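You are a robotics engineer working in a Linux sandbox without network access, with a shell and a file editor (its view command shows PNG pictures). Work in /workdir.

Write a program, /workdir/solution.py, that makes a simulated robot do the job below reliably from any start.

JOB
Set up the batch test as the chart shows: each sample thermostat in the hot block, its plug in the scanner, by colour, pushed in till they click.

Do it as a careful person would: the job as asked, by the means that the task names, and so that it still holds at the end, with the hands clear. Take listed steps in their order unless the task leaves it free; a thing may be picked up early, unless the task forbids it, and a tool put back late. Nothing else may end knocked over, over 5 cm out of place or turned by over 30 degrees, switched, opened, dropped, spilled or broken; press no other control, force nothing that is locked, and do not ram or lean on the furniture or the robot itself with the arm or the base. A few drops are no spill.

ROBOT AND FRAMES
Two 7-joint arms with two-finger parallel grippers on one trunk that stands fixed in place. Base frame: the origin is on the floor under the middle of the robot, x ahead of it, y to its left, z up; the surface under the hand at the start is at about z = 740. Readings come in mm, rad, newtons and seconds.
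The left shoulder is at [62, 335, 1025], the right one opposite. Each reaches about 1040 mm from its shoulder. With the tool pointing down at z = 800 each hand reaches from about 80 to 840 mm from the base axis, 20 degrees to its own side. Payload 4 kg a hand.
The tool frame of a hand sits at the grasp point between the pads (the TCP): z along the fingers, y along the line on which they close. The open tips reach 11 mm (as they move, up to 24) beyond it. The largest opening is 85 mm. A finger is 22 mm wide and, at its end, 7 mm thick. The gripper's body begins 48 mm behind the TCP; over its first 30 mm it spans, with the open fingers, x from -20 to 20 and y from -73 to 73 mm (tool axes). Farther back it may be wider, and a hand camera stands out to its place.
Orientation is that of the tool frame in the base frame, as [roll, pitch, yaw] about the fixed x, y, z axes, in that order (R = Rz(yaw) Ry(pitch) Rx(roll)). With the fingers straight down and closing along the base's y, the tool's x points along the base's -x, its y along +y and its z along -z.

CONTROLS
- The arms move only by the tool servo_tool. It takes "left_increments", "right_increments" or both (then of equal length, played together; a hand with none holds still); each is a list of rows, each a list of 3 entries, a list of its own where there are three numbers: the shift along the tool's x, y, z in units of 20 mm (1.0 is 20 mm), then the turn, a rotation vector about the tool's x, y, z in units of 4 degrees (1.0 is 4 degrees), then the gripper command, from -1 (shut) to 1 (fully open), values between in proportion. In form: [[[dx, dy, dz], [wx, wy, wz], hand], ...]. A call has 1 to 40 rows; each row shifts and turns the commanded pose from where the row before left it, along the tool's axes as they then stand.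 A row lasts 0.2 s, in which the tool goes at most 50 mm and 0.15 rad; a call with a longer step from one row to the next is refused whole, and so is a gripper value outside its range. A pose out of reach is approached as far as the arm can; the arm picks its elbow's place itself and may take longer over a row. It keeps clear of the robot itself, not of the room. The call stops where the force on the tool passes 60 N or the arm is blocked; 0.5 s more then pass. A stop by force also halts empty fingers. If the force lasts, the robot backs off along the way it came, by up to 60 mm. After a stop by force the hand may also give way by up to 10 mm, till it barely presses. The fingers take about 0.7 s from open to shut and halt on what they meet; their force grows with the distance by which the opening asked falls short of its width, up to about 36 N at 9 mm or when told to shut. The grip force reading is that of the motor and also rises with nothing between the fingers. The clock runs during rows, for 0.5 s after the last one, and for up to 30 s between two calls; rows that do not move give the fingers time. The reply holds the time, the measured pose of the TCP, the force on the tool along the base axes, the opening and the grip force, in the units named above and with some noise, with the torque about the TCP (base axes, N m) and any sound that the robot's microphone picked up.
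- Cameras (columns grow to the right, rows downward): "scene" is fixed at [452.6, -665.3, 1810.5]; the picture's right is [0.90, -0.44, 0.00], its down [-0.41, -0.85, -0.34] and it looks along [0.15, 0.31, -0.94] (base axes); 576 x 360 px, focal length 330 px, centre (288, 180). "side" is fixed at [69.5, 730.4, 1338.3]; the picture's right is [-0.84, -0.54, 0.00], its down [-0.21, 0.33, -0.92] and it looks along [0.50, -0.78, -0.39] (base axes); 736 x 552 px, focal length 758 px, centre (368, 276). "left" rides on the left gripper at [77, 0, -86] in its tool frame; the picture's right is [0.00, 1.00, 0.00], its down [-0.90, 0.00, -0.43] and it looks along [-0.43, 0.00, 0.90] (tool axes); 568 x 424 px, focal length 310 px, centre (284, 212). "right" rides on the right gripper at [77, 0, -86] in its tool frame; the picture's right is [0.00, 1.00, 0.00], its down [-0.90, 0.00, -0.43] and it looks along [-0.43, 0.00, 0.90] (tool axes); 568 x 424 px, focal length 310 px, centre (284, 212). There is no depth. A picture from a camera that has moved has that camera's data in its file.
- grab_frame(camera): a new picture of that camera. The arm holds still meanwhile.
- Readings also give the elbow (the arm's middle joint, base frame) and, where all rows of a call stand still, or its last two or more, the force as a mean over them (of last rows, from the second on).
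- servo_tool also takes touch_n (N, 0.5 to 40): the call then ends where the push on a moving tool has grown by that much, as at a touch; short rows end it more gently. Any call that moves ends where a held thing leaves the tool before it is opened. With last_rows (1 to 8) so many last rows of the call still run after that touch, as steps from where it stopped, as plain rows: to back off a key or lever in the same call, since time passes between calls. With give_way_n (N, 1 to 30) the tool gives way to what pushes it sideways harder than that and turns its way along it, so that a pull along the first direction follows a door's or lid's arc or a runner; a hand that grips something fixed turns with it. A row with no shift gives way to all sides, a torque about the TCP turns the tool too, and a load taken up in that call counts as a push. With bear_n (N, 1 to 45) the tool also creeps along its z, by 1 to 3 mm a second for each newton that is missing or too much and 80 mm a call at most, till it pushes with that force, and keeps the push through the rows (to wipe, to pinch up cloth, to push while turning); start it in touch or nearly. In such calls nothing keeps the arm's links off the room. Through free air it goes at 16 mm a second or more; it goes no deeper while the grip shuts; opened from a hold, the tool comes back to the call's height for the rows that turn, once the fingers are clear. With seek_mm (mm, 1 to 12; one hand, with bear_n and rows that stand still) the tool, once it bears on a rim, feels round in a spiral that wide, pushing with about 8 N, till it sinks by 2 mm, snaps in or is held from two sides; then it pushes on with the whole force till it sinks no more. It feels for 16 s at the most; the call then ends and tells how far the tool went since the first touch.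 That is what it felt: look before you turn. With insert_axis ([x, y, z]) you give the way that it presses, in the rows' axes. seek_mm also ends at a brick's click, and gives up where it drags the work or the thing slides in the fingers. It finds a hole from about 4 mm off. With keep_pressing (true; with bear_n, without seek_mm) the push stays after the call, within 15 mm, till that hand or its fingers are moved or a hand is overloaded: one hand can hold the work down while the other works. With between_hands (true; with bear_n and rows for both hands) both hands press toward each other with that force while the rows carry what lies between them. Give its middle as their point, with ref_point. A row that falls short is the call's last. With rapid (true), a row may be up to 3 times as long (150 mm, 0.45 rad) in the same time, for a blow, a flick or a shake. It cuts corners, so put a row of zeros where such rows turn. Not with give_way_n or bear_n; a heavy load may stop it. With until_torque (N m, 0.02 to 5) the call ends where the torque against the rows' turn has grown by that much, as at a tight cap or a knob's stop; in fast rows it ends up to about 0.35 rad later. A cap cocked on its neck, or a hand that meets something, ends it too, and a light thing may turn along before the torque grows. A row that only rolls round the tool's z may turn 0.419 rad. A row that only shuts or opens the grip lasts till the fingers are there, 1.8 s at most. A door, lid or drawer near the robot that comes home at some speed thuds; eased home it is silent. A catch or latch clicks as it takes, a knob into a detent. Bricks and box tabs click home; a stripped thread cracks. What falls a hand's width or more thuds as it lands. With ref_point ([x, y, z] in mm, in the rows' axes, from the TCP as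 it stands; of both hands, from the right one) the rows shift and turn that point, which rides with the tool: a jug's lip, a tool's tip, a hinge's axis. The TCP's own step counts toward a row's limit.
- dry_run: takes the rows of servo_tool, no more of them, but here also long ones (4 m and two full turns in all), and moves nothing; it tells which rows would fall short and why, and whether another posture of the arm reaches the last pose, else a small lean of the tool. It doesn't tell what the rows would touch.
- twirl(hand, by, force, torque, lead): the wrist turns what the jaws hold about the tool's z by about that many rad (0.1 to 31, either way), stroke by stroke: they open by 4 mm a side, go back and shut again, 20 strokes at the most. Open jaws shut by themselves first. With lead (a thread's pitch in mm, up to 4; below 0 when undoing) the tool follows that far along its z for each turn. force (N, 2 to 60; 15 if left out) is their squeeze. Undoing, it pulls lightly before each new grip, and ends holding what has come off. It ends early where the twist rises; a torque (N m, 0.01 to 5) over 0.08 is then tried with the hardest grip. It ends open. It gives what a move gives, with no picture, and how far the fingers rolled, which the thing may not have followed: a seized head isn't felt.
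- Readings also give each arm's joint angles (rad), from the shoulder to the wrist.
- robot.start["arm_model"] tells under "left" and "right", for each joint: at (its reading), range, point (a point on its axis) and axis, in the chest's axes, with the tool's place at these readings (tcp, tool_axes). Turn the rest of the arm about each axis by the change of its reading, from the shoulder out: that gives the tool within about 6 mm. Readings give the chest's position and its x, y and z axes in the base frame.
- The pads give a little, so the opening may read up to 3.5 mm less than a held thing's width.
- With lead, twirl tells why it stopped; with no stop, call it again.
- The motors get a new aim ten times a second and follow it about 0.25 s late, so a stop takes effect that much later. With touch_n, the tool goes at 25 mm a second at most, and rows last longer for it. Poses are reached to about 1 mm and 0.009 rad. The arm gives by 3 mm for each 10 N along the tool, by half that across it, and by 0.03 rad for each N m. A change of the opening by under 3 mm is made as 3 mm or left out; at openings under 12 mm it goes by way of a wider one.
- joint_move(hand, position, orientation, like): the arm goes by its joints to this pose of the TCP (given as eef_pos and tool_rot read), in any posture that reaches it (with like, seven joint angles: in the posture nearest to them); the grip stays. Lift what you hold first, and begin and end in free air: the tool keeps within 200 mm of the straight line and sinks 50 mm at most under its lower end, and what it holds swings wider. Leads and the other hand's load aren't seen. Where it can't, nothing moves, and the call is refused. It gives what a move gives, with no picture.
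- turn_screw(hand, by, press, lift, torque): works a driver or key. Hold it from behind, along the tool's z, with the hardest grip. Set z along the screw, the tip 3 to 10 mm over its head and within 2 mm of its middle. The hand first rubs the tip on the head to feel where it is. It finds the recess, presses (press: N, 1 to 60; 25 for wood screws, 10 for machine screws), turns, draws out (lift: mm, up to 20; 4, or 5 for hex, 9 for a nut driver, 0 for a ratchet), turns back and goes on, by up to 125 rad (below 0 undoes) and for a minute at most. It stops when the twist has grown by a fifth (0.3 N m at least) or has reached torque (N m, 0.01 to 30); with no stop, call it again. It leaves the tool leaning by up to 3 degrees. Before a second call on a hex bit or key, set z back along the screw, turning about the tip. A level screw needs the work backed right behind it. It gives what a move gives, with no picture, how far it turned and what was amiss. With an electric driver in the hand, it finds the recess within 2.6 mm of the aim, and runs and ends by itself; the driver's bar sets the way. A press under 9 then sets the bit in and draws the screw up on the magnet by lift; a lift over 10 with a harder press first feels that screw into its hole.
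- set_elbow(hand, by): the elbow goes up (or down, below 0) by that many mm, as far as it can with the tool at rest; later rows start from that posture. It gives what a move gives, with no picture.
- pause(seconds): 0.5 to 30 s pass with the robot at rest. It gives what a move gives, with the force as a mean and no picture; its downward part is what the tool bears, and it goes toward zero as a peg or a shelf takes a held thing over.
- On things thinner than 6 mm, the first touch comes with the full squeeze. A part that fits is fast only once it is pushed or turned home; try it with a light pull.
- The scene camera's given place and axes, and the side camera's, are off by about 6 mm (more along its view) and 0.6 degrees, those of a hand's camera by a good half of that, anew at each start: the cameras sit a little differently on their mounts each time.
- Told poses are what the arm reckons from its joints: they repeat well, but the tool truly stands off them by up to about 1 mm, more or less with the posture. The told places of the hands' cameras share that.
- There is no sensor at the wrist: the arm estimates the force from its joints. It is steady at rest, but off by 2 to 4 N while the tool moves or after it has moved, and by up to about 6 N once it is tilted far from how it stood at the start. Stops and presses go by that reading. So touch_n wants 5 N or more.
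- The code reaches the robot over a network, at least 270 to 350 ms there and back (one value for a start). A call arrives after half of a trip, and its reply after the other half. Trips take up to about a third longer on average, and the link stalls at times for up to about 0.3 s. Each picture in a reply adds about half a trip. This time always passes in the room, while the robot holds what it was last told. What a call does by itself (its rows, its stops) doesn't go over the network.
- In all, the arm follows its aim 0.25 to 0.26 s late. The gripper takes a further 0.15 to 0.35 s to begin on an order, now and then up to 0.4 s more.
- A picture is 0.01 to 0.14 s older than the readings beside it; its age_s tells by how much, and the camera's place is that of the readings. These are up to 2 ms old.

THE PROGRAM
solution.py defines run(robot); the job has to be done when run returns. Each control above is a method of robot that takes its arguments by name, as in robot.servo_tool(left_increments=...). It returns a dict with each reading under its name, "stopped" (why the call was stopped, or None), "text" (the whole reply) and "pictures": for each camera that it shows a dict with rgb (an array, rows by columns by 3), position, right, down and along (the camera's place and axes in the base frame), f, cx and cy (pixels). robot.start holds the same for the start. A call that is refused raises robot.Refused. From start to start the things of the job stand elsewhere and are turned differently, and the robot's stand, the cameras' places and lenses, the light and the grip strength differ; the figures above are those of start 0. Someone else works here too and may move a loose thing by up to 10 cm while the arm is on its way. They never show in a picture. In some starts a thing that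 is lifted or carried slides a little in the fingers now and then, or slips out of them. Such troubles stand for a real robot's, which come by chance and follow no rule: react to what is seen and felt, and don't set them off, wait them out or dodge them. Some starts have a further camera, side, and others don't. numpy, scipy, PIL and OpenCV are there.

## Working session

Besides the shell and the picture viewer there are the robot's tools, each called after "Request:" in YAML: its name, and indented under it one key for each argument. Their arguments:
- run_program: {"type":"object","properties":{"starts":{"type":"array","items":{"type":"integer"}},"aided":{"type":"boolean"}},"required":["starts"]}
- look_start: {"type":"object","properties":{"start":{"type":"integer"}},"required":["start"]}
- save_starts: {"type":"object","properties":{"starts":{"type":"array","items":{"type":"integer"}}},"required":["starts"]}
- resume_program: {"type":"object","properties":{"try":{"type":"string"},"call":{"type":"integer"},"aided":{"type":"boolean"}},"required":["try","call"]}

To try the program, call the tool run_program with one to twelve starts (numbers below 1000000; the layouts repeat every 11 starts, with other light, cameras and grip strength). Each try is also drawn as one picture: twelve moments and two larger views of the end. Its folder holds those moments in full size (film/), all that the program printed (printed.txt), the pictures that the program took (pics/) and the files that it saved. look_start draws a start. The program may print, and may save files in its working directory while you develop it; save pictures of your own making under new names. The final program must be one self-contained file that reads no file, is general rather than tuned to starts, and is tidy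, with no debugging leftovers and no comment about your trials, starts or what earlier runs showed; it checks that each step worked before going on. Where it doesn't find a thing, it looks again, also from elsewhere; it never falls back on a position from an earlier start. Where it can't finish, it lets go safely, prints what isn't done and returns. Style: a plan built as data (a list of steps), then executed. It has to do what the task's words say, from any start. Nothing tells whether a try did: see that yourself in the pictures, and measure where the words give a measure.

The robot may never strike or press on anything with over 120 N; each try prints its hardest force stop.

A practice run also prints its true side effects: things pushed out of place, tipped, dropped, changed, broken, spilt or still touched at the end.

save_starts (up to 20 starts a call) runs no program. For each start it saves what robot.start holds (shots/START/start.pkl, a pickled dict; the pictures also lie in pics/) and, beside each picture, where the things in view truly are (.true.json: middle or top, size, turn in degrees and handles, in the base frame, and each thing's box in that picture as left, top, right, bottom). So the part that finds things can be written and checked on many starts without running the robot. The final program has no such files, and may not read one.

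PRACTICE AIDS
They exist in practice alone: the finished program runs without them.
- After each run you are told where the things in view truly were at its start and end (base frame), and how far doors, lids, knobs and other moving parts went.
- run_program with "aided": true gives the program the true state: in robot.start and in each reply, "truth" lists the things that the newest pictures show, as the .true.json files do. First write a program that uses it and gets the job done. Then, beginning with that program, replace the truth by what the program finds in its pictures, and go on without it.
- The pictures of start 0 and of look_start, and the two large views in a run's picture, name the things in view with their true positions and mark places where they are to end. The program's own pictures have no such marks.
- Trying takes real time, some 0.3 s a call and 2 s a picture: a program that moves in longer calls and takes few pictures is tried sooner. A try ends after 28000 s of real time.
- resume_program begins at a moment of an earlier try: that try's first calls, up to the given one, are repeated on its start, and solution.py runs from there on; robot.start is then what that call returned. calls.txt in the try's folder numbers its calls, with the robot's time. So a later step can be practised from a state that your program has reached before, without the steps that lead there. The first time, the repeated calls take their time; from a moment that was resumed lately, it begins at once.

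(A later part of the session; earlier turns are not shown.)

```bash
cd /workdir && ls && wc -l src/*.py && cat build.sh && cat src/p0_head.py src/p1_vision.py
```

```text
base.py
build.sh
cal0.pkl
dev_tail.py
geo.py
lib.py
lib_v1.py
mont.py
pics
planview.py
runs
shots
solution.py
src
src_v1
start0
t1.py
t10.py
t2.py
t3.py
t4.py
t5.py
t6.py
t7.py
t8.py
t9.py
v
view.py
  154 src/p0_head.py
  232 src/p1_vision.py
  243 src/p2_ends.py
  126 src/p3_arm.py
  353 src/p4_bench.py
  418 src/p5_job.py
 1526 total
#!/bin/sh
cd /workdir && cat src/p*.py > lib.py
if [ "$1" = final ]; then grep -v '# dev$' lib.py > solution.py; else cat lib.py dev_tail.py $1 > solution.py; fi
"""Batch test set-up: six sample thermostats into the hot block, their plugs into the scanner.

The job is a list of steps (see make_plan) that run() works through.  Lengths are in mm,
angles in rad.  A frame is a 4 x 4 matrix.  Three kinds of frame are used:
  panel  origin on the bench under the middle of a box's front, x into the box, z up
  end    origin in the middle of the front of a thermostat's or plug's body, x along its nose
  tool   the robot's own tool frame
A point of the "plan view" is the complex number x + iy in the hot block's panel frame.
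"""
import functools
import itertools
from collections import namedtuple

import cv2
import numpy as np
from scipy import ndimage, sparse
from scipy.optimize import least_squares, minimize
from scipy.sparse.csgraph import dijkstra
from scipy.spatial.transform import Rotation

# ----------------------------------------------------------------------------- the equipment

COLOURS = ("red", "orange", "yellow", "green", "blue", "white")    # channels 1 to 6 of the chart
KINDS = ("thermostat", "plug")
NAMES = tuple(itertools.product(COLOURS, KINDS))                   # the twelve ends of the six leads
HANDS = ("left", "right")

Box = namedtuple("Box", "name pitch half_width depth")
BOXES = {"thermostat": Box("hot block", 42.0, 130.0, 112.0),
         "plug": Box("scanner", 38.0, 118.0, 110.0)}
BOX_HEIGHT = 90.0
BOX_SPACING = 280.0        # the scanner stands about this far to the right of the hot block
SOCKET_HEIGHT = 45.0
LABEL_HEIGHT = 71.5
BENCH_HEIGHT = 740.0
BENCH_FRONT = -230.0       # the bench's edges in the hot block's panel frame
BENCH_RIGHT = -680.0
LINK, LINKS = 15.0, 31     # a lead, from the front of one end's body to the other's, as a chain
BOOT = 2 * LINK            # the cord leaves an end this far behind the front of its body

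Shape = namedtuple("Shape", "length width height nose")
SHAPES = {"thermostat": Shape(22.0, 18.0, 10.0, 12.0), "plug": Shape(24.0, 13.0, 11.0, 10.0)}

# Chromaticity of each paint after dividing the picture by the bench's colour.
TINTS = {"red": (0.32, -0.165, -0.155), "orange": (0.28, -0.07, -0.21), "yellow": (0.2, 0.025, -0.225),
         "green": (-0.075, 0.1, -0.025), "blue": (-0.14, -0.08, 0.22), "grey": (0.02, -0.04, 0.02)}


def partner(name):
    """The other end of the same lead."""
    return name[0], KINDS[1 - KINDS.index(name[1])]


# ----------------------------------------------------------------------------- geometry

def rot(axis, angle):
    """Rotation matrix about the x (0), y (1) or z (2) axis."""
    c, s = np.cos(angle), np.sin(angle)
    i, j = (axis + 1) % 3, (axis + 2) % 3
    matrix = np.eye(3)
    matrix[i, i], matrix[i, j], matrix[j, i], matrix[j, j] = c, -s, s, c
    return matrix


def frame(position=(0, 0, 0), rotation=np.eye(3)):
    matrix = np.eye(4)
    matrix[:3, :3], matrix[:3, 3] = rotation, position
    return matrix


def level_frame(x, y, z, yaw):
    return frame((x, y, z), rot(2, yaw))


def inverse(pose):
    return frame(-pose[:3, :3].T @ pose[:3, 3], pose[:3, :3].T)


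def apply(pose, points):
    return np.asarray(points, float) @ pose[:3, :3].T + pose[:3, 3]


def shifted(pose, offset):
    """The pose moved by an offset along the base axes."""
    return frame(pose[:3, 3] + offset, pose[:3, :3])


def yaw_of(pose):
    return np.arctan2(pose[1, 0], pose[0, 0])


def wrap(angle):
    return (angle + np.pi) % (2 * np.pi) - np.pi


def turn_between(a, b):
    """Rotation vector from pose a to pose b, in a's axes."""
    return Rotation.from_matrix(a[:3, :3].T @ b[:3, :3]).as_rotvec()


def blend(a, b, share):
    turn = Rotation.from_rotvec(turn_between(a, b) * share).as_matrix()
    return frame(a[:3, 3] + (b[:3, 3] - a[:3, 3]) * share, a[:3, :3] @ turn)


def corners(xs, ys, zs):
    return np.array(list(itertools.product(xs, ys, zs)), float)


def hand_down(yaw, tilt):
    """Fingers down and swung by tilt toward yaw, with the camera on that side, above them."""
    return rot(2, yaw) @ rot(1, -tilt) @ np.diag([1.0, -1.0, -1.0])


def socket_frame(panel, kind, colour):
    """Where an end's frame lies once it is home."""
    return panel @ frame((0, (2.5 - COLOURS.index(colour)) * BOXES[kind].pitch, SOCKET_HEIGHT))


# ----------------------------------------------------------------------------- the gripper's shape

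CAMERA_MOUNT = np.array([77.0, 0.0, -86.0])
CAMERA_LOOK = np.array([-0.43, 0.0, 0.903])


def tip_reach(opening):
    """How far the finger tips stand beyond the TCP."""
    return np.sqrt(57.5 ** 2 - (opening / 2 - 5.7) ** 2) - 33.0


def finger_parts(opening):
    """Both fingers as convex parts; each is two rectangles (half width, y from, y to, z)."""
    gap, tip = opening / 2, tip_reach(opening)
    knuckle = 66.0 + (opening - 30.0) * 0.06
    parts = [((11, gap, gap + 7.5, tip), (11, gap, gap + 7.5, tip - 38)),
             ((8, gap + 6, gap + 12, tip - 2), (8, gap + 6, gap + 16, tip - 36)),
             ((13.5, gap + 1, gap + 20, tip - 37), (13.5, gap + 1, gap + 33, tip - 54)),
             ((19.5, gap + 1, gap + 15, tip - 42), (19.5, 6, 22, -78)),
             ((11, gap + 18, gap + 33, tip - 54), (11, knuckle - 16, knuckle, -72))]
    return [np.vstack([corners((-x, x), (side * y0, side * y1), (z,)) for x, y0, y1, z in part])
            for part in parts for side in (1, -1)]


@functools.lru_cache(maxsize=None)
def hand_points(opening):
    """Points along the edges of the fingers, the gripper's body, the cameras and the wrist."""
    parts = finger_parts(opening) + [corners((-38, 38), (-38, 38), (-78, -150)),
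                                     corners((40, 102), (-20, 20), (-68, -125)),
                                     corners((-48, 95), (-48, 48), (-135, -200)),
                                     corners((-48, 48), (-48, 48), (-200, -340))]
    a, b = np.triu_indices(8, 1)
    return np.vstack([part[a] + (part[b] - part[a]) * share for part in parts for share in np.linspace(0, 1, 5)])


# ----------------------------------------------------------------------------- pictures

class Picture:
    """A camera picture with its place; pictures of a hand camera also keep the hand's state."""

    def __init__(self, data, tool=None, opening=None):
        self.rgb = np.asarray(data["rgb"])[..., :3].astype(np.float32)
        u, _, vt = np.linalg.svd(np.column_stack([data["right"], data["down"], data["along"]]))
        self.told = frame(data["position"], u @ vt)
        self.pose = self.told
        self.focal, self.centre = float(data["f"]), np.array([data["cx"], data["cy"]]) - 0.5
        self.tool, self.opening = tool, opening
        self.size = np.array(self.rgb.shape[1::-1])

    def correct(self, mount_error):
        """Allow for the camera's mounting error (shift in mm, then turn in mrad)."""
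        self.pose = self.told @ frame(mount_error[:3], Rotation.from_rotvec(mount_error[3:] / 1000).as_matrix())
        return self

    def project(self, points):
        local = (np.asarray(points, float) - self.pose[:3, 3]) @ self.pose[:3, :3]
        return self.centre + self.focal * local[..., :2] / np.maximum(local[..., 2:], 5.0)

    def on_level(self, pixels, z):
        """Where the rays through these pixels meet the height z."""
        flat = (np.asarray(pixels, float) - self.centre) / self.focal
        rays = flat @ self.pose[:3, :2].T + self.pose[:3, 2]
        return self.pose[:3, 3] + rays * (z - self.pose[2, 3]) / np.minimum(rays[..., 2:], -0.05)

    def inside(self, pixels, margin=0):
        return np.all((pixels >= margin) & (pixels <= self.size - 1 - margin), axis=-1)

    def silhouette(self, parts, grow=0):
        """Mask of the pixels that convex parts, given in the base frame, cover."""
        mask = np.zeros(self.rgb.shape[:2], np.uint8)
        for part in parts:
            a, b = np.triu_indices(len(part), 1)
            points = np.vstack([part[a] + (part[b] - part[a]) * s for s in np.linspace(0, 1, 9)])
            points = points[(points - self.pose[:3, 3]) @ self.pose[:3, 2] > 10]
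            if len(points) > 2:
                cv2.fillConvexPoly(mask, cv2.convexHull(self.project(points).round().astype(np.int32)), 1)
        return cv2.dilate(mask, np.ones((2 * grow + 1, 2 * grow + 1), np.uint8)) > 0

    def finger_mask(self, grow=3):
        if self.tool is None:
            return np.zeros(self.rgb.shape[:2], bool)
        return self.silhouette([apply(self.tool, part) for part in finger_parts(self.opening)], grow)


def sample(image, pixels):
    """Bilinear values of an image at an array of (column, row) places; 0 outside of it."""
    flat = pixels.reshape(-1, pixels.shape[-2], 2).astype(np.float32)
    return cv2.remap(image, flat, None, cv2.INTER_LINEAR).reshape(pixels.shape[:-1] + image.shape[2:])


def ramp(values, low, high):
    return np.clip((values - low) / (high - low), 0, 1)


def surface_maps(picture):
    """How much each pixel looks like each paint or material, from 0 to 1."""
    rgb = cv2.GaussianBlur(picture.rgb, (0, 0), 0.7) + 3.0
    red, green, blue = rgb[::3, ::3].reshape(-1, 3).T
    greenish = (green > 1.08 * red) & (green > 1.03 * blue) & (green < 1.7 * red) & (green > 45)
    pixels = rgb[::3, ::3].reshape(-1, 3)[greenish]
    if len(pixels) < 200:
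        pixels = np.array([[110.0, 137.0, 113.0]])
    bench = np.median(pixels[pixels[:, 1] >= np.percentile(pixels[:, 1], 55)], axis=0)
    ratio = rgb / bench
    tint = ratio / ratio.sum(2, keepdims=True) - 1 / 3
    brightness = ratio.mean(2)

    plain = ((np.linalg.norm(tint, axis=2) < 0.022) & (brightness > 0.55) & (brightness < 1.3)).astype(np.float32)
    small = cv2.GaussianBlur(np.dstack([plain, plain * brightness])[::4, ::4].astype(np.float32), (0, 0), 7)
    light = brightness / cv2.resize((small[..., 1] + 0.01) / (small[..., 0] + 0.01), tuple(picture.size))

    maps = {}
    for colour in COLOURS[:5]:
        paint = np.array(TINTS[colour])
        share = tint @ paint / (paint @ paint)
        stray = np.linalg.norm(tint - share[..., None] * paint, axis=2)
        maps[colour] = ramp(share, 0.25, 0.65) * ramp(stray - 0.035 * np.clip(share, 0, 1.5), 0.045, 0.015)
        maps[colour] *= ramp(light, 0.18, 0.3)
    grey = np.array(TINTS["grey"])
    colourless = ramp(np.linalg.norm(tint - grey, axis=2), 0.1, 0.06)
    greyness = ramp(tint @ grey / (grey @ grey), 0.25, 0.65) * colourless
    maps["metal"] = np.maximum(greyness * ramp(light, 0.3, 0.45), colourless * ramp(light, 1.2, 1.4))
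    maps["white"] = colourless * ramp(light + 0.35 * greyness, 1.15, 1.5)
    maps["black"] = ramp(light, 0.62, 0.38) * ramp(np.linalg.norm(tint - grey, axis=2), 0.2, 0.12)
    maps["brown"] = ramp(light, 0.95, 0.7) * ramp(tint[..., 0], 0.03, 0.07)
    maps["brass"] = ramp(tint[..., 0] - tint[..., 2], 0.08, 0.2) * ramp(tint[..., 1], -0.08, -0.04)
    maps["dark"] = ramp(light, 0.85, 0.55)
    maps["bench"] = ramp(np.linalg.norm(tint, axis=2), 0.04, 0.02)
    return {name: values.astype(np.float32) for name, values in maps.items()}


def blobs(mask, least):
    count, _, stats, centres = cv2.connectedComponentsWithStats(mask.astype(np.uint8))
    return centres[1:count][stats[1:count, cv2.CC_STAT_AREA] >= least]


# ----------------------------------------------------------------------------- finding the boxes

def both_panels(hot_block):
    return {"thermostat": hot_block, "plug": hot_block @ frame((0, -BOX_SPACING, 0))}


def station_marks():
    """Telltale spots of the two boxes in the hot block's panel frame, by what they look like."""
    marks = {colour: [] for colour in COLOURS[:5]}
    for kind, panel in both_panels(np.eye(4)).items():
        for colour in marks:
            y = socket_frame(panel, kind, colour)[1, 3]
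            marks[colour] += [(11, y + dy, BOX_HEIGHT) for dy in (-7, 0, 7)] + [(0, y + 9, LABEL_HEIGHT)]
    marks["yellow"] += [(36, y, BOX_HEIGHT) for y in (-30, 0, 30)]
    marks["metal"] = [(36, y, BOX_HEIGHT) for y in (-110, -75, 75, 110)]
    marks["dark"] = [(72, -BOX_SPACING + y, BOX_HEIGHT) for y in (-70, 70)]
    marks["bench"] = [(-70, y, 0) for y in (80, -30, -140, -250, -360)] + [(40, 215, 0), (40, -490, 0)]
    return {name: np.array(points, float) for name, points in marks.items()}


def guess_station(pictures):
    """Rough places of the hot block's panel as (score, frame), best first, from its colour labels."""
    marks, all_maps = station_marks(), [surface_maps(picture) for picture in pictures]
    guesses = []
    for picture, maps in zip(pictures, all_maps):
        spots = {i: picture.on_level(blobs(maps[COLOURS[i]] > 0.5, 4), BENCH_HEIGHT + BOX_HEIGHT)[:, :2]
                 for i in range(5)}
        for (i, j), kind in itertools.product(itertools.combinations(range(5), 2), KINDS):
            pitch = BOXES[kind].pitch
            for a, b in itertools.product(spots[i], spots[j]):
                if j - i > 1 and abs(np.hypot(*(a - b)) / (pitch * (j - i)) - 1) < 0.12:
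                    yaw = np.arctan2(*(a - b)[::-1]) - np.pi / 2
                    y = (2.5 - (i + j) / 2) * pitch - (kind == "plug") * BOX_SPACING
                    guesses.append(level_frame(*(a + b) / 2, BENCH_HEIGHT, yaw) @ frame((-11, -y, 0)))
    guesses = [guess for guess in guesses if 350 < np.hypot(*guess[:2, 3]) < 1100 and guess[:3, 0] @ guess[:3, 3] > 0]
    if not guesses:
        return []
    poses, scores = np.array(guesses), np.zeros(len(guesses))
    for picture, maps in zip(pictures, all_maps):
        for name, points in marks.items():
            world = np.einsum("gij,pj->gpi", poses[:, :3, :3], points) + poses[:, None, :3, 3]
            evidence = cv2.dilate(maps[name], np.ones((3, 3), np.uint8))
            scores += sample(evidence, picture.project(world)).sum(1) * (0.3 if name == "bench" else 1.0)
    best = []
    for k in np.argsort(-scores):
        if all(np.linalg.norm(poses[k, :3, 3] - other[:3, 3]) > 60 for _, other in best):
            best.append((scores[k], poses[k]))
    return best[:4]


def panel_patch(picture, centre, half_width, half_height, scale):
    """The picture as seen square to a panel, round a frame that lies in it."""
    right, down = np.meshgrid(np.arange(-half_width * scale, half_width * scale + 1) / scale,
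                              np.arange(-half_height * scale, half_height * scale + 1) / scale)
    points = apply(centre, np.dstack([np.zeros_like(right), -right, -down]))
    return sample(picture.rgb, picture.project(points))


def find_mark(picture, centre, mark, search):
    """The pixel at the middle of a label or an empty socket expected near a frame, or None."""
    scale = 3
    half_width, half_height = {"label": (17, 14), "top label": (17, 10), "thermostat": (12, 7), "plug": (7, 7)}[mark]
    patch = panel_patch(picture, centre, half_width + search, half_height + search, scale)
    x, y = np.abs(np.meshgrid(np.arange(-half_width * scale, half_width * scale + 1) / scale,
                              np.arange(-half_height * scale, half_height * scale + 1) / scale))
    if mark not in KINDS:
        outside = np.maximum(x - half_width, y - half_height) + 3.2
        patch = cv2.GaussianBlur(patch, (0, 0), 1)
        edges = (cv2.Sobel(patch, -1, 1, 0) ** 2 + cv2.Sobel(patch, -1, 0, 1) ** 2).sum(2) ** 0.25
        match = cv2.matchTemplate(edges, np.exp(-outside ** 2 / 1.3).astype(np.float32), cv2.TM_CCOEFF_NORMED,
                                  mask=(outside > -2).astype(np.float32))
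    else:
        outside = np.maximum(x - 8.7, y - 4.0) if mark == "thermostat" else np.hypot(x, y) - 3.3
        match = cv2.matchTemplate(patch.mean(2), ramp(outside, -0.4, 0.4).astype(np.float32), cv2.TM_CCOEFF_NORMED)
    match = np.nan_to_num(match, posinf=0, neginf=0)
    row, column = np.unravel_index(match.argmax(), match.shape)
    at_border = min(row, column) == 0 or max(row, column) == len(match) - 1
    if at_border or match[row, column] < (0.85 if mark in KINDS else 0.68):
        return None
    offsets = []
    for index, (a, b, c) in ((column, match[row, column - 1:column + 2]), (row, match[row - 1:row + 2, column])):
        offsets.append((index + 0.5 * (a - c) / min(a - 2 * b + c, -1e-9)) / scale - search)
    return picture.project(apply(centre, (0, -offsets[0], -offsets[1])))


def find_marks(picture, panel, kind, search):
    """The labels and empty sockets of one box in a picture, as (points in the panel, pixels)."""
    points, pixels, hidden = [], [], picture.finger_mask(grow=12)
    marks = {kind: np.eye(4), "label": frame((0.4, 0, LABEL_HEIGHT - SOCKET_HEIGHT)),
             "top label": frame((11, 0, BOX_HEIGHT - SOCKET_HEIGHT), rot(1, np.pi / 2))}
    for colour, mark in itertools.product(COLOURS, marks):
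        local = socket_frame(np.eye(4), kind, colour) @ marks[mark]
        centre = panel @ local
        sight, expected = centre[:3, 3] - picture.pose[:3, 3], picture.project(centre[:3, 3])
        distance = np.linalg.norm(sight)
        if distance > 450 or sight @ centre[:3, 0] < 0.4 * distance or not picture.inside(expected, 20):
            continue
        pixel = None if hidden[int(expected[1]), int(expected[0])] else find_mark(picture, centre, mark, search)
        if pixel is not None:
            points.append(local[:3, 3])
            pixels.append(pixel)
    return np.reshape(points, (-1, 3)), np.reshape(pixels, (-1, 2))


def adjust_station(views, panels, mounts, search):
    """Fit the panels' places and the cameras' mounting errors to pictures given as (hand, picture).

    Returns the new panels, the new errors, the marks found on each box and the misfit in pixels."""
    seen = [(hand, picture, kind) + find_marks(picture.correct(mounts[hand]), panels[kind], kind, search)
            for hand, picture in views for kind in KINDS]
    seen = [entry for entry in seen if len(entry[3]) >= 3]
    counts = {kind: sum(len(entry[3]) for entry in seen if entry[2] == kind) for kind in KINDS}
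    if not seen:
        return panels, mounts, counts, np.inf

    def unpack(x):
        hot_block = panels["thermostat"] @ level_frame(*x[:3], x[3] / 200)
        scanner = both_panels(hot_block)["plug"] @ level_frame(x[4], x[5], 0, x[6] / 200)
        return {"thermostat": hot_block, "plug": scanner}, {"left": x[7:13], "right": x[13:19]}

    def misfit(x):
        new_panels, new_mounts = unpack(x)
        errors = [(picture.correct(new_mounts[hand]).project(apply(new_panels[kind], points)) - pixels).ravel()
                  for hand, picture, kind, points, pixels in seen]
        height = (new_panels["plug"][2, 3] - BENCH_HEIGHT) / 0.2
        return np.concatenate([x[7:] / np.tile([4, 4, 4, 8, 8, 8], 2), x[4:7] / 20, [height]] + errors)

    fit = least_squares(misfit, np.concatenate([np.zeros(7), mounts["left"], mounts["right"]]), loss="soft_l1")
    return (*unpack(fit.x), counts, float(np.median(np.abs(misfit(fit.x)[16:]))))
```

```bash
cd /workdir && cat src/p2_ends.py src/p3_arm.py
```

```text
# ----------------------------------------------------------------------------- finding the ends of the leads

End = namedtuple("End", "name pose score")


def block_surface(xs, half_width, half_height, step, faces="tlr"):
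    """Points with outward normals on faces of a block: top, left, right, back, front."""
    def spread(low, high):
        count = max(1, round((high - low) / step))
        return low + (np.arange(count) + 0.5) * (high - low) / count

    x, y, z = spread(*xs), spread(-half_width, half_width), spread(-half_height, half_height)
    layout = {"t": (corners(x, y, [half_height]), (0, 0, 1)), "l": (corners(x, [half_width], z), (0, 1, 0)),
              "r": (corners(x, [-half_width], z), (0, -1, 0)), "b": (corners([xs[0]], y, z), (-1, 0, 0)),
              "f": (corners([xs[1]], y, z), (1, 0, 0))}
    return np.vstack([np.hstack([layout[f][0], np.tile(layout[f][1], (len(layout[f][0]), 1))]) for f in faces])


def rod_surface(xs, radius, step):
    """Points with outward normals round a rod on the x axis."""
    x = np.arange(xs[0] + step / 2, xs[1], step)
    return np.array([(at, radius * np.sin(a), radius * np.cos(a), 0, np.sin(a), np.cos(a))
                     for at in x for a in np.radians((-90, -45, 0, 45, 90))])


def surround(xs, half_width, half_height, step):
    """Points just outside the two long sides of a block; those count that face the camera."""
    x, y = np.arange(xs[0] + step / 2, xs[1], step), half_width + 2.5
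    return np.array([(at, side * y, -facing * half_height, 0, facing * side, 0.15)
                     for at in x for side in (1, -1) for facing in (1, -1)])


def end_model(kind, step):
    """An end's look as a list of (surface, weight, points with normals); "paint" is its colour."""
    if kind == "plug":
        body = block_surface((-24, 0), 6.5, 5.5, step, "tlrbf")
        body = body[(body[:, 3] == 0) | (np.hypot(body[:, 1], body[:, 2]) > 4)]
        return [("paint", 0.48, body), ("black", 0.17, rod_surface((-31, -24.5), 2.4, step)),
                ("cord", 0.1, rod_surface((-42, -32), 0.8, step)), ("metal", 0.05, rod_surface((2, 9), 1.6, step)),
                ("clear", 0.2, surround((-24, 0), 6.5, 5.5, step))]
    case = block_surface((-8.3, 0), 8.8, 4.8, step)
    on_plate = (case[:, 5] > 0) & (np.abs(case[:, 1]) < 5.5) & (np.abs(case[:, 0] + 3.2) < 2.5)
    case = np.vstack([case[~on_plate], block_surface((0, 12), 8, 3.5, step, "tlrf")])
    return [("paint", 0.34, block_surface((-16.8, -8.3), 9, 5, step)), ("metal", 0.2, case),
            ("brass", 0.08, block_surface((-4.8, -1.6), 4.5, 5, step, "t")),
            ("brown", 0.05, block_surface((-22, -20.3), 7.5, 4, step, "tb")),
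            ("white", 0.08, rod_surface((-30, -23), 2.0, step)), ("cord", 0.1, rod_surface((-41, -31), 0.8, step)),
            ("clear", 0.15, surround((-20, 10), 9, 5, step))]


COARSE_MODELS = {kind: end_model(kind, 3.5) for kind in KINDS}
FINE_MODELS = {kind: end_model(kind, 1.2) for kind in KINDS}


def box_corners(panel, kind, grow=0.0):
    box = BOXES[kind]
    return apply(panel, corners((-grow, box.depth + grow), (-box.half_width - grow, box.half_width + grow),
                                (0, BOX_HEIGHT + grow)))


def end_corners(pose, kind):
    """The corners of a block round an end, from its nose to its boot."""
    shape = SHAPES[kind]
    return apply(pose, corners((-BOOT - 1, shape.nose), (-shape.width / 2, shape.width / 2),
                               (-shape.height / 2, shape.height / 2)))


CELL = 1.5
GRID = np.dstack(np.meshgrid(np.arange(BENCH_FRONT - 70, 240, CELL), np.arange(BENCH_RIGHT - 60, 500, CELL), [0.0]))
PLAN_VIEW = GRID[..., 0] + 1j * GRID[..., 1]
BARE, UNSEEN = -1, -2      # a cell of the plan view holds one of these or the index of a cord's colour


class Scene:
    """What one picture shows; what the fingers and the given solids cover counts as unknown."""

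    def __init__(self, picture, hot_block, solids=()):
        self.picture, self.hot_block = picture, hot_block
        self.maps = surface_maps(picture)
        self.hidden = picture.finger_mask() | picture.silhouette(solids, 1)
        self.cache = {}

    def shows(self, points, reach):
        """Whether all these points are in plain view, and no farther from the camera than reach."""
        pixels = self.picture.project(points)
        return (self.picture.inside(pixels, 5).all() and sample(self.hidden.astype(np.float32), pixels).max() == 0
                and np.linalg.norm(points - self.picture.pose[:3, 3], axis=1).max() < reach)

    def evidence(self, surface, colour):
        """A map from -1 (not that surface) over 0 (unknown) to 1 (that surface)."""
        key = (surface, colour if surface in ("paint", "cord", "clear") else None)
        if key not in self.cache:
            paint = self.maps[colour]
            if surface == "cord":
                values = cv2.dilate(paint, np.ones((3, 3), np.uint8))
            elif surface == "clear":
                values = 1 - np.maximum(paint, self.maps["white"])
            else:
                values = paint if surface == "paint" else self.maps[surface]
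            self.cache[key] = np.where(self.hidden, 0, 2 * values - 1).astype(np.float32)
        return self.cache[key]

    def likeness(self, model, colour, poses):
        """How well an end at each of these poses explains the picture, 1 at best."""
        total = np.zeros(len(poses))
        turns, places = poses[:, :3, :3], poses[:, None, :3, 3]
        sight = self.picture.pose[:3, 3] - poses[:, :3, 3]
        sight = np.einsum("gi,gij->gj", sight / np.linalg.norm(sight, axis=1, keepdims=True), turns)
        for surface, weight, points in model:
            facing = np.maximum(sight @ points[:, 3:].T, 0) + 1e-6
            pixels = self.picture.project(points[:, :3] @ turns.transpose(0, 2, 1) + places)
            total += weight * (sample(self.evidence(surface, colour), pixels) * facing).sum(1) / facing.sum(1)
        return total

    def slide_fit(self, name, pose, low, high):
        """How far along its own axis an end lies from a pose, between two limits, and how well it fits there."""
        shifts = np.arange(low, high, 0.25)
        model = [part for part in FINE_MODELS[name[1]] if part[0] not in ("cord", "clear")]
        scores = self.likeness(model, name[0], np.array([pose @ frame((x, 0, 0)) for x in shifts]))
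        return shifts[scores.argmax()], scores.max()

    def fit_end(self, name, spot):
        """The best pose of an end on the bench whose painted part lies about at a spot."""
        colour, kind = name
        z = self.hot_block[2, 3] + SHAPES[kind].height / 2
        reach = (-8, -4, 0, 4, 8) if colour == "white" else (-3, 0, 3)
        tries = np.array([level_frame(*spot, z, yaw) for yaw in np.radians(np.arange(0, 360, 10))])
        tries = (tries[:, None] @ np.array([frame((12 + x, y, 0)) for x in reach for y in (-2, 0, 2)])).reshape(-1, 4, 4)
        scores = self.likeness(COARSE_MODELS[kind], colour, tries)
        if scores.max() < 0.25:
            return End(name, tries[0], 0.0)
        middle = tries[scores.argmax()] @ frame((-12, 0, 0))

        def pose(x):
            return middle @ level_frame(x[0], x[1], 0, x[2] / 15) @ frame((12, 0, 0))

        fit = minimize(lambda x: -self.likeness(FINE_MODELS[kind], colour, pose(x)[None])[0], np.zeros(3),
                       method="Nelder-Mead", options={"initial_simplex": np.vstack([np.zeros(3), 1.5 * np.eye(3)]),
                                                      "xatol": 0.1, "fatol": 0.002})
        return End(name, pose(fit.x), -fit.fun)

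    def from_above(self, values, height):
        """A map of the picture laid out on the plan view; 0 where it is hidden or far off."""
        if height not in self.cache:
            points = apply(self.hot_block, GRID + (0, 0, height))
            near = np.linalg.norm(points - self.picture.pose[:3, 3], axis=2) < 1.4 * self.picture.focal
            self.cache[height] = np.where(near[..., None], self.picture.project(points), -9)
        return sample((values * ~self.hidden).astype(np.float32), self.cache[height])

    def beside(self, ends):
        """Mask of the pixels that these ends leave free."""
        return ~self.picture.silhouette([end_corners(end.pose, end.name[1]) for end in ends], 2)

    def cords(self, ends):
        """Which cells of the plan view the picture shows, and what each of them holds."""
        paints = np.array([self.from_above(self.maps[colour], 2.0) for colour in COLOURS])
        cells = np.where(paints.max(0) > 0.4, paints.argmax(0), BARE)
        cells[self.from_above(self.beside(ends), 2.0) < 0.9] = UNSEEN
        return self.from_above(np.ones(self.hidden.shape), 2.0) > 0.9, cells

    def painted_spots(self, values):
        """Places on the bench where a colour's map covers more than a cord's width."""
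        paint = cv2.GaussianBlur(self.from_above(values, 9.0), (0, 0), 3.5 / CELL)
        peaks = (paint > 0.45) & (paint >= cv2.dilate(paint, np.ones((9, 9), np.uint8)))
        labels, count = ndimage.label(peaks)
        spots = [tuple(np.round(spot).astype(int)) for spot in ndimage.center_of_mass(peaks, labels, range(1, count + 1))]
        wide = cv2.blur(paint, (45, 45))
        spots = sorted((spot for spot in spots if wide[spot] < 0.45), key=lambda spot: wide[spot] - paint[spot])
        return [apply(self.hot_block, GRID[spot])[:2] for spot in spots[:14]]

    def find_ends(self, names):
        """Those of the named ends that lie on the bench in this picture, by name."""
        ends = {}
        for _ in range(2):         # the second round parts ends of one colour that touch each other
            free = self.beside(ends.values())
            spots = {colour: self.painted_spots(self.maps[colour] * free) for colour in {name[0] for name in names}}
            for end in sorted((self.fit_end(name, spot) for name in names for spot in spots[name[0]]), key=lambda end: -end.score):
                gaps = [np.linalg.norm(apply(other.pose, (-8, 0, 0)) - apply(end.pose, (-8, 0, 0))) for other in ends.values()]
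                if end.score > 0.42 and end.name not in ends and min(gaps, default=99) > 12:
                    ends[end.name] = end
            names = [name for name in names if name not in ends and partner(name) in ends]
        return ends


# ----------------------------------------------------------------------------- the cords

def cell_at(points):
    """Flat indices of the cells that points of the plan view lie in."""
    offsets = (np.asarray(points) - PLAN_VIEW[0, 0]) / CELL
    return np.ravel_multi_index(np.rint([offsets.imag, offsets.real]).astype(int), PLAN_VIEW.shape, mode="clip")


def neighbouring_cells():
    index = np.arange(PLAN_VIEW.size, dtype=np.int32).reshape(PLAN_VIEW.shape)
    pairs = ((index[:-1], index[1:]), (index[:, :-1], index[:, 1:]),
             (index[:-1, :-1], index[1:, 1:]), (index[:-1, 1:], index[1:, :-1]))
    a, b = (np.concatenate([pair[k].ravel() for pair in pairs]) for k in (0, 1))
    return a, b, np.abs(PLAN_VIEW.flat[a] - PLAN_VIEW.flat[b])


NEIGHBOURS = neighbouring_cells()


def follow_cord(cells, colour, start, goal):
    """The cells along a cord from a point to a goal; with no goal, to where the cord is lost to sight."""
    own = cells.ravel() == COLOURS.index(colour)
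    cost = np.select([own, cells.ravel() == BARE], [1.0, 30.0], 4.0)
    cost[np.abs(PLAN_VIEW.ravel() - start) < 40] *= 0.2
    a, b, length = NEIGHBOURS
    graph = sparse.csr_matrix(((cost[a] + cost[b]) * length / 2, (a, b)), shape=(cost.size, cost.size))
    totals, previous = dijkstra(graph, directed=False, indices=cell_at(start), return_predecessors=True, limit=3000)
    path = [np.argmax(np.where(own & (totals < 900), totals, 0)) if goal is None else cell_at(goal)]
    while previous[path[-1]] >= 0:
        path.append(previous[path[-1]])
    return np.array([cell_at(start)] + path[::-1])


def evenly(points, count):
    """So many points, equally spaced along a line of points."""
    along = np.concatenate([[0], np.cumsum(np.abs(np.diff(points)))])
    return np.interp(np.linspace(0, along[-1], count), along, points)


def off_boxes(point):
    """The nearest point of the plan view that is not under the boxes."""
    left, right = BOXES["thermostat"].half_width, -BOX_SPACING - BOXES["plug"].half_width
    if point.real < 0 or not right < point.imag < left:
        return point
    return point + min(-point.real, 1j * (left - point.imag), 1j * (right - point.imag), key=abs)


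def drag(chain, way):
    """The shapes that a slack chain takes on the bench while its first point is led along a way."""
    shapes = [[complex(point) for point in chain]]
    for point in way:
        shape = [complex(point)]
        for follower in shapes[-1][1:]:
            pull = shape[-1] - follower
            shape.append(off_boxes(shape[-1] - pull * LINK / abs(pull)) if abs(pull) > LINK else follower)
        shapes.append(shape)
    return np.array(shapes)


# ----------------------------------------------------------------------------- the arms

SHOULDERS = {"left": np.array([60.0, 330.0, 1025.0]), "right": np.array([60.0, -330.0, 1025.0])}
UPPER_ARM, FOREARM, WRIST_TO_TCP = 420.8, 314.4, 309.5
JOINT_SIGNS = {"left": np.array([-1, 1, 1, 1, 1, 1, 1]), "right": np.array([1, 1, -1, 1, -1, 1, -1])}
JOINT_LIMITS = np.array([3.05, 2.2, 3.05, 2.53, 3.05, 2.04, 3.05])
FULL_OPENING = 85.0


def postures(hand, pose):
    """The postures that reach a pose with the elbow high and room to spare, as (strain, joint angles)."""
    reach = pose[:3, 3] - WRIST_TO_TCP * pose[:3, 2] - SHOULDERS[hand]
    distance = np.linalg.norm(reach)
    if not 280 < distance < UPPER_ARM + FOREARM - 9 or np.hypot(*reach[:2]) < 180:
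        return
    toward = reach / distance
    side = np.array([-toward[1], toward[0], 0]) / np.hypot(*toward[:2])
    along = (UPPER_ARM ** 2 - FOREARM ** 2 + distance ** 2) / (2 * distance)
    for swivel in (0, 0.3, -0.3, 0.6, -0.6, 0.9, -0.9):
        outward = np.cross(toward, side) * np.cos(swivel) + side * np.sin(swivel)
        upper = along * toward + np.sqrt(UPPER_ARM ** 2 - along ** 2) * outward
        turned, angles = np.eye(3), []
        for link in (upper / UPPER_ARM, (reach - upper) / FOREARM, pose[:3, 2]):
            x, y, z = turned.T @ link
            angles += [np.arctan2(y, x), np.arctan2(np.hypot(x, y), z)]
            turned = turned @ rot(2, angles[-2]) @ rot(1, angles[-1])
        angles = np.append(angles, np.arctan2(*(turned.T @ -pose[:3, 0])[1::-1]))
        for joints in (angles, wrap(angles * [1, 1, 1, 1, 1, -1, 1] + [0, 0, 0, 0, np.pi, 0, np.pi])):
            if np.all(np.abs(joints) < JOINT_LIMITS - 0.1):
                yield 2 * swivel ** 2 + joints[4] ** 2 + 0.3 * joints[6] ** 2, JOINT_SIGNS[hand] * joints


def between(poses, step, turn):
    """The way from the first pose through the others, in steps no longer than given."""
    way = []
    for a, b in zip(poses, poses[1:]):
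        count = max(np.linalg.norm(b[:3, 3] - a[:3, 3]) / step, np.linalg.norm(turn_between(a, b)) / turn, 1)
        way += [blend(a, b, share) for share in np.linspace(0, 1, int(np.ceil(count)) + 1)[1:]]
    return way


def in_reach(hand, poses):
    """Whether the hand reaches these poses and the way between them."""
    return (all(any(postures(hand, pose)) for pose in poses)
            and all(any(postures(hand, pose)) for pose in between(poses, 120, 0.6)))


class Trouble(Exception):
    """A step did not work out; the text tells what was seen or felt."""


class Arm:
    """One arm: its latest readings, the pose it was last told, and its moves."""

    def __init__(self, robot, hand):
        self.robot, self.hand = robot, hand
        self.grip, self.clicked = 1.0, False
        self.read(robot.start)
        self.aim = self.pose

    def read(self, reply):
        hand = self.hand
        if f"{hand}_eef_pos" in reply:
            self.pose = frame(reply[f"{hand}_eef_pos"], Rotation.from_euler("xyz", reply[f"{hand}_tool_rot"]).as_matrix())
            self.force, self.opening = np.array(reply[f"{hand}_wrist_force"]), reply[f"{hand}_opening"]
        self.clicked |= any(word in str(reply.get("heard")) for word in ("snap", "click"))
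        return reply

    def rows(self, way):
        return [[(a[:3, :3].T @ (b[:3, 3] - a[:3, 3]) / 20).tolist(), (np.degrees(turn_between(a, b)) / 4).tolist(), self.grip]
                for a, b in zip([self.aim] + way, way)]

    def move(self, *poses, step=45.0, turn=0.14, loaded=False, **options):
        """Go through the poses.  Returns why the arm stopped short, or None."""
        way = between([self.aim, *poses], step, turn)
        for first in range(0, len(way), 40):
            part = way[first:first + 40]
            reply = self.read(self.robot.servo_tool(**{f"{self.hand}_increments": self.rows(part)}, **options))
            if reply["stopped"]:
                self.aim = self.pose
                return reply["stopped"]
            self.aim = part[-1]
        if not loaded:
            miss = np.linalg.norm(self.pose[:3, 3] - self.aim[:3, 3]) + 100 * np.linalg.norm(turn_between(self.pose, self.aim))
            self.aim = blend(self.aim, self.pose, 1.0 if miss > 6 else 0.3)
            if miss > 20:
                return "the hand fell short"
        return None

    def can_follow(self, poses):
        """Ask the robot whether the hand could go through these poses."""
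        reply = self.robot.dry_run(**{f"{self.hand}_increments": self.rows(between([self.aim, *poses], 400, 1.0))})
        return "every row is in reach" in reply["text"]

    def swing_to(self, pose):
        """Go to a pose by the joints, into the posture with the elbow high."""
        _, like = min(postures(self.hand, pose), key=lambda entry: entry[0], default=(0, np.zeros(7)))
        try:
            reply = self.read(self.robot.joint_move(
                hand=self.hand, position=pose[:3, 3].tolist(), like=like.tolist(),
                orientation=Rotation.from_matrix(pose[:3, :3]).as_euler("xyz").tolist()))
        except self.robot.Refused as refusal:
            raise Trouble(f"the {self.hand} arm cannot get there: {refusal}") from refusal
        self.aim = self.pose
        if reply["stopped"]:
            raise Trouble(f"the {self.hand} arm {reply['stopped']}")

    def seek(self, direction):
        """Bear along a direction, feeling round for a hole, and push on once it is found."""
        self.read(self.robot.servo_tool(**{f"{self.hand}_increments": self.rows([self.aim] * 3)}, bear_n=25, seek_mm=5,
                                        insert_axis=(self.aim[:3, :3].T @ direction).tolist()))
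        self.aim = self.pose

    def ask_opening(self, opening):
        """Set the opening for the moves to come."""
        self.grip = float(np.clip(2 * opening / FULL_OPENING - 1, -1, 1))

    def set_opening(self, opening):
        self.ask_opening(opening)
        self.move(self.aim, loaded=True)

    def picture(self):
        reply = self.read(self.robot.grab_frame(camera=self.hand))
        return Picture(reply["pictures"][self.hand], self.pose, self.opening)
```

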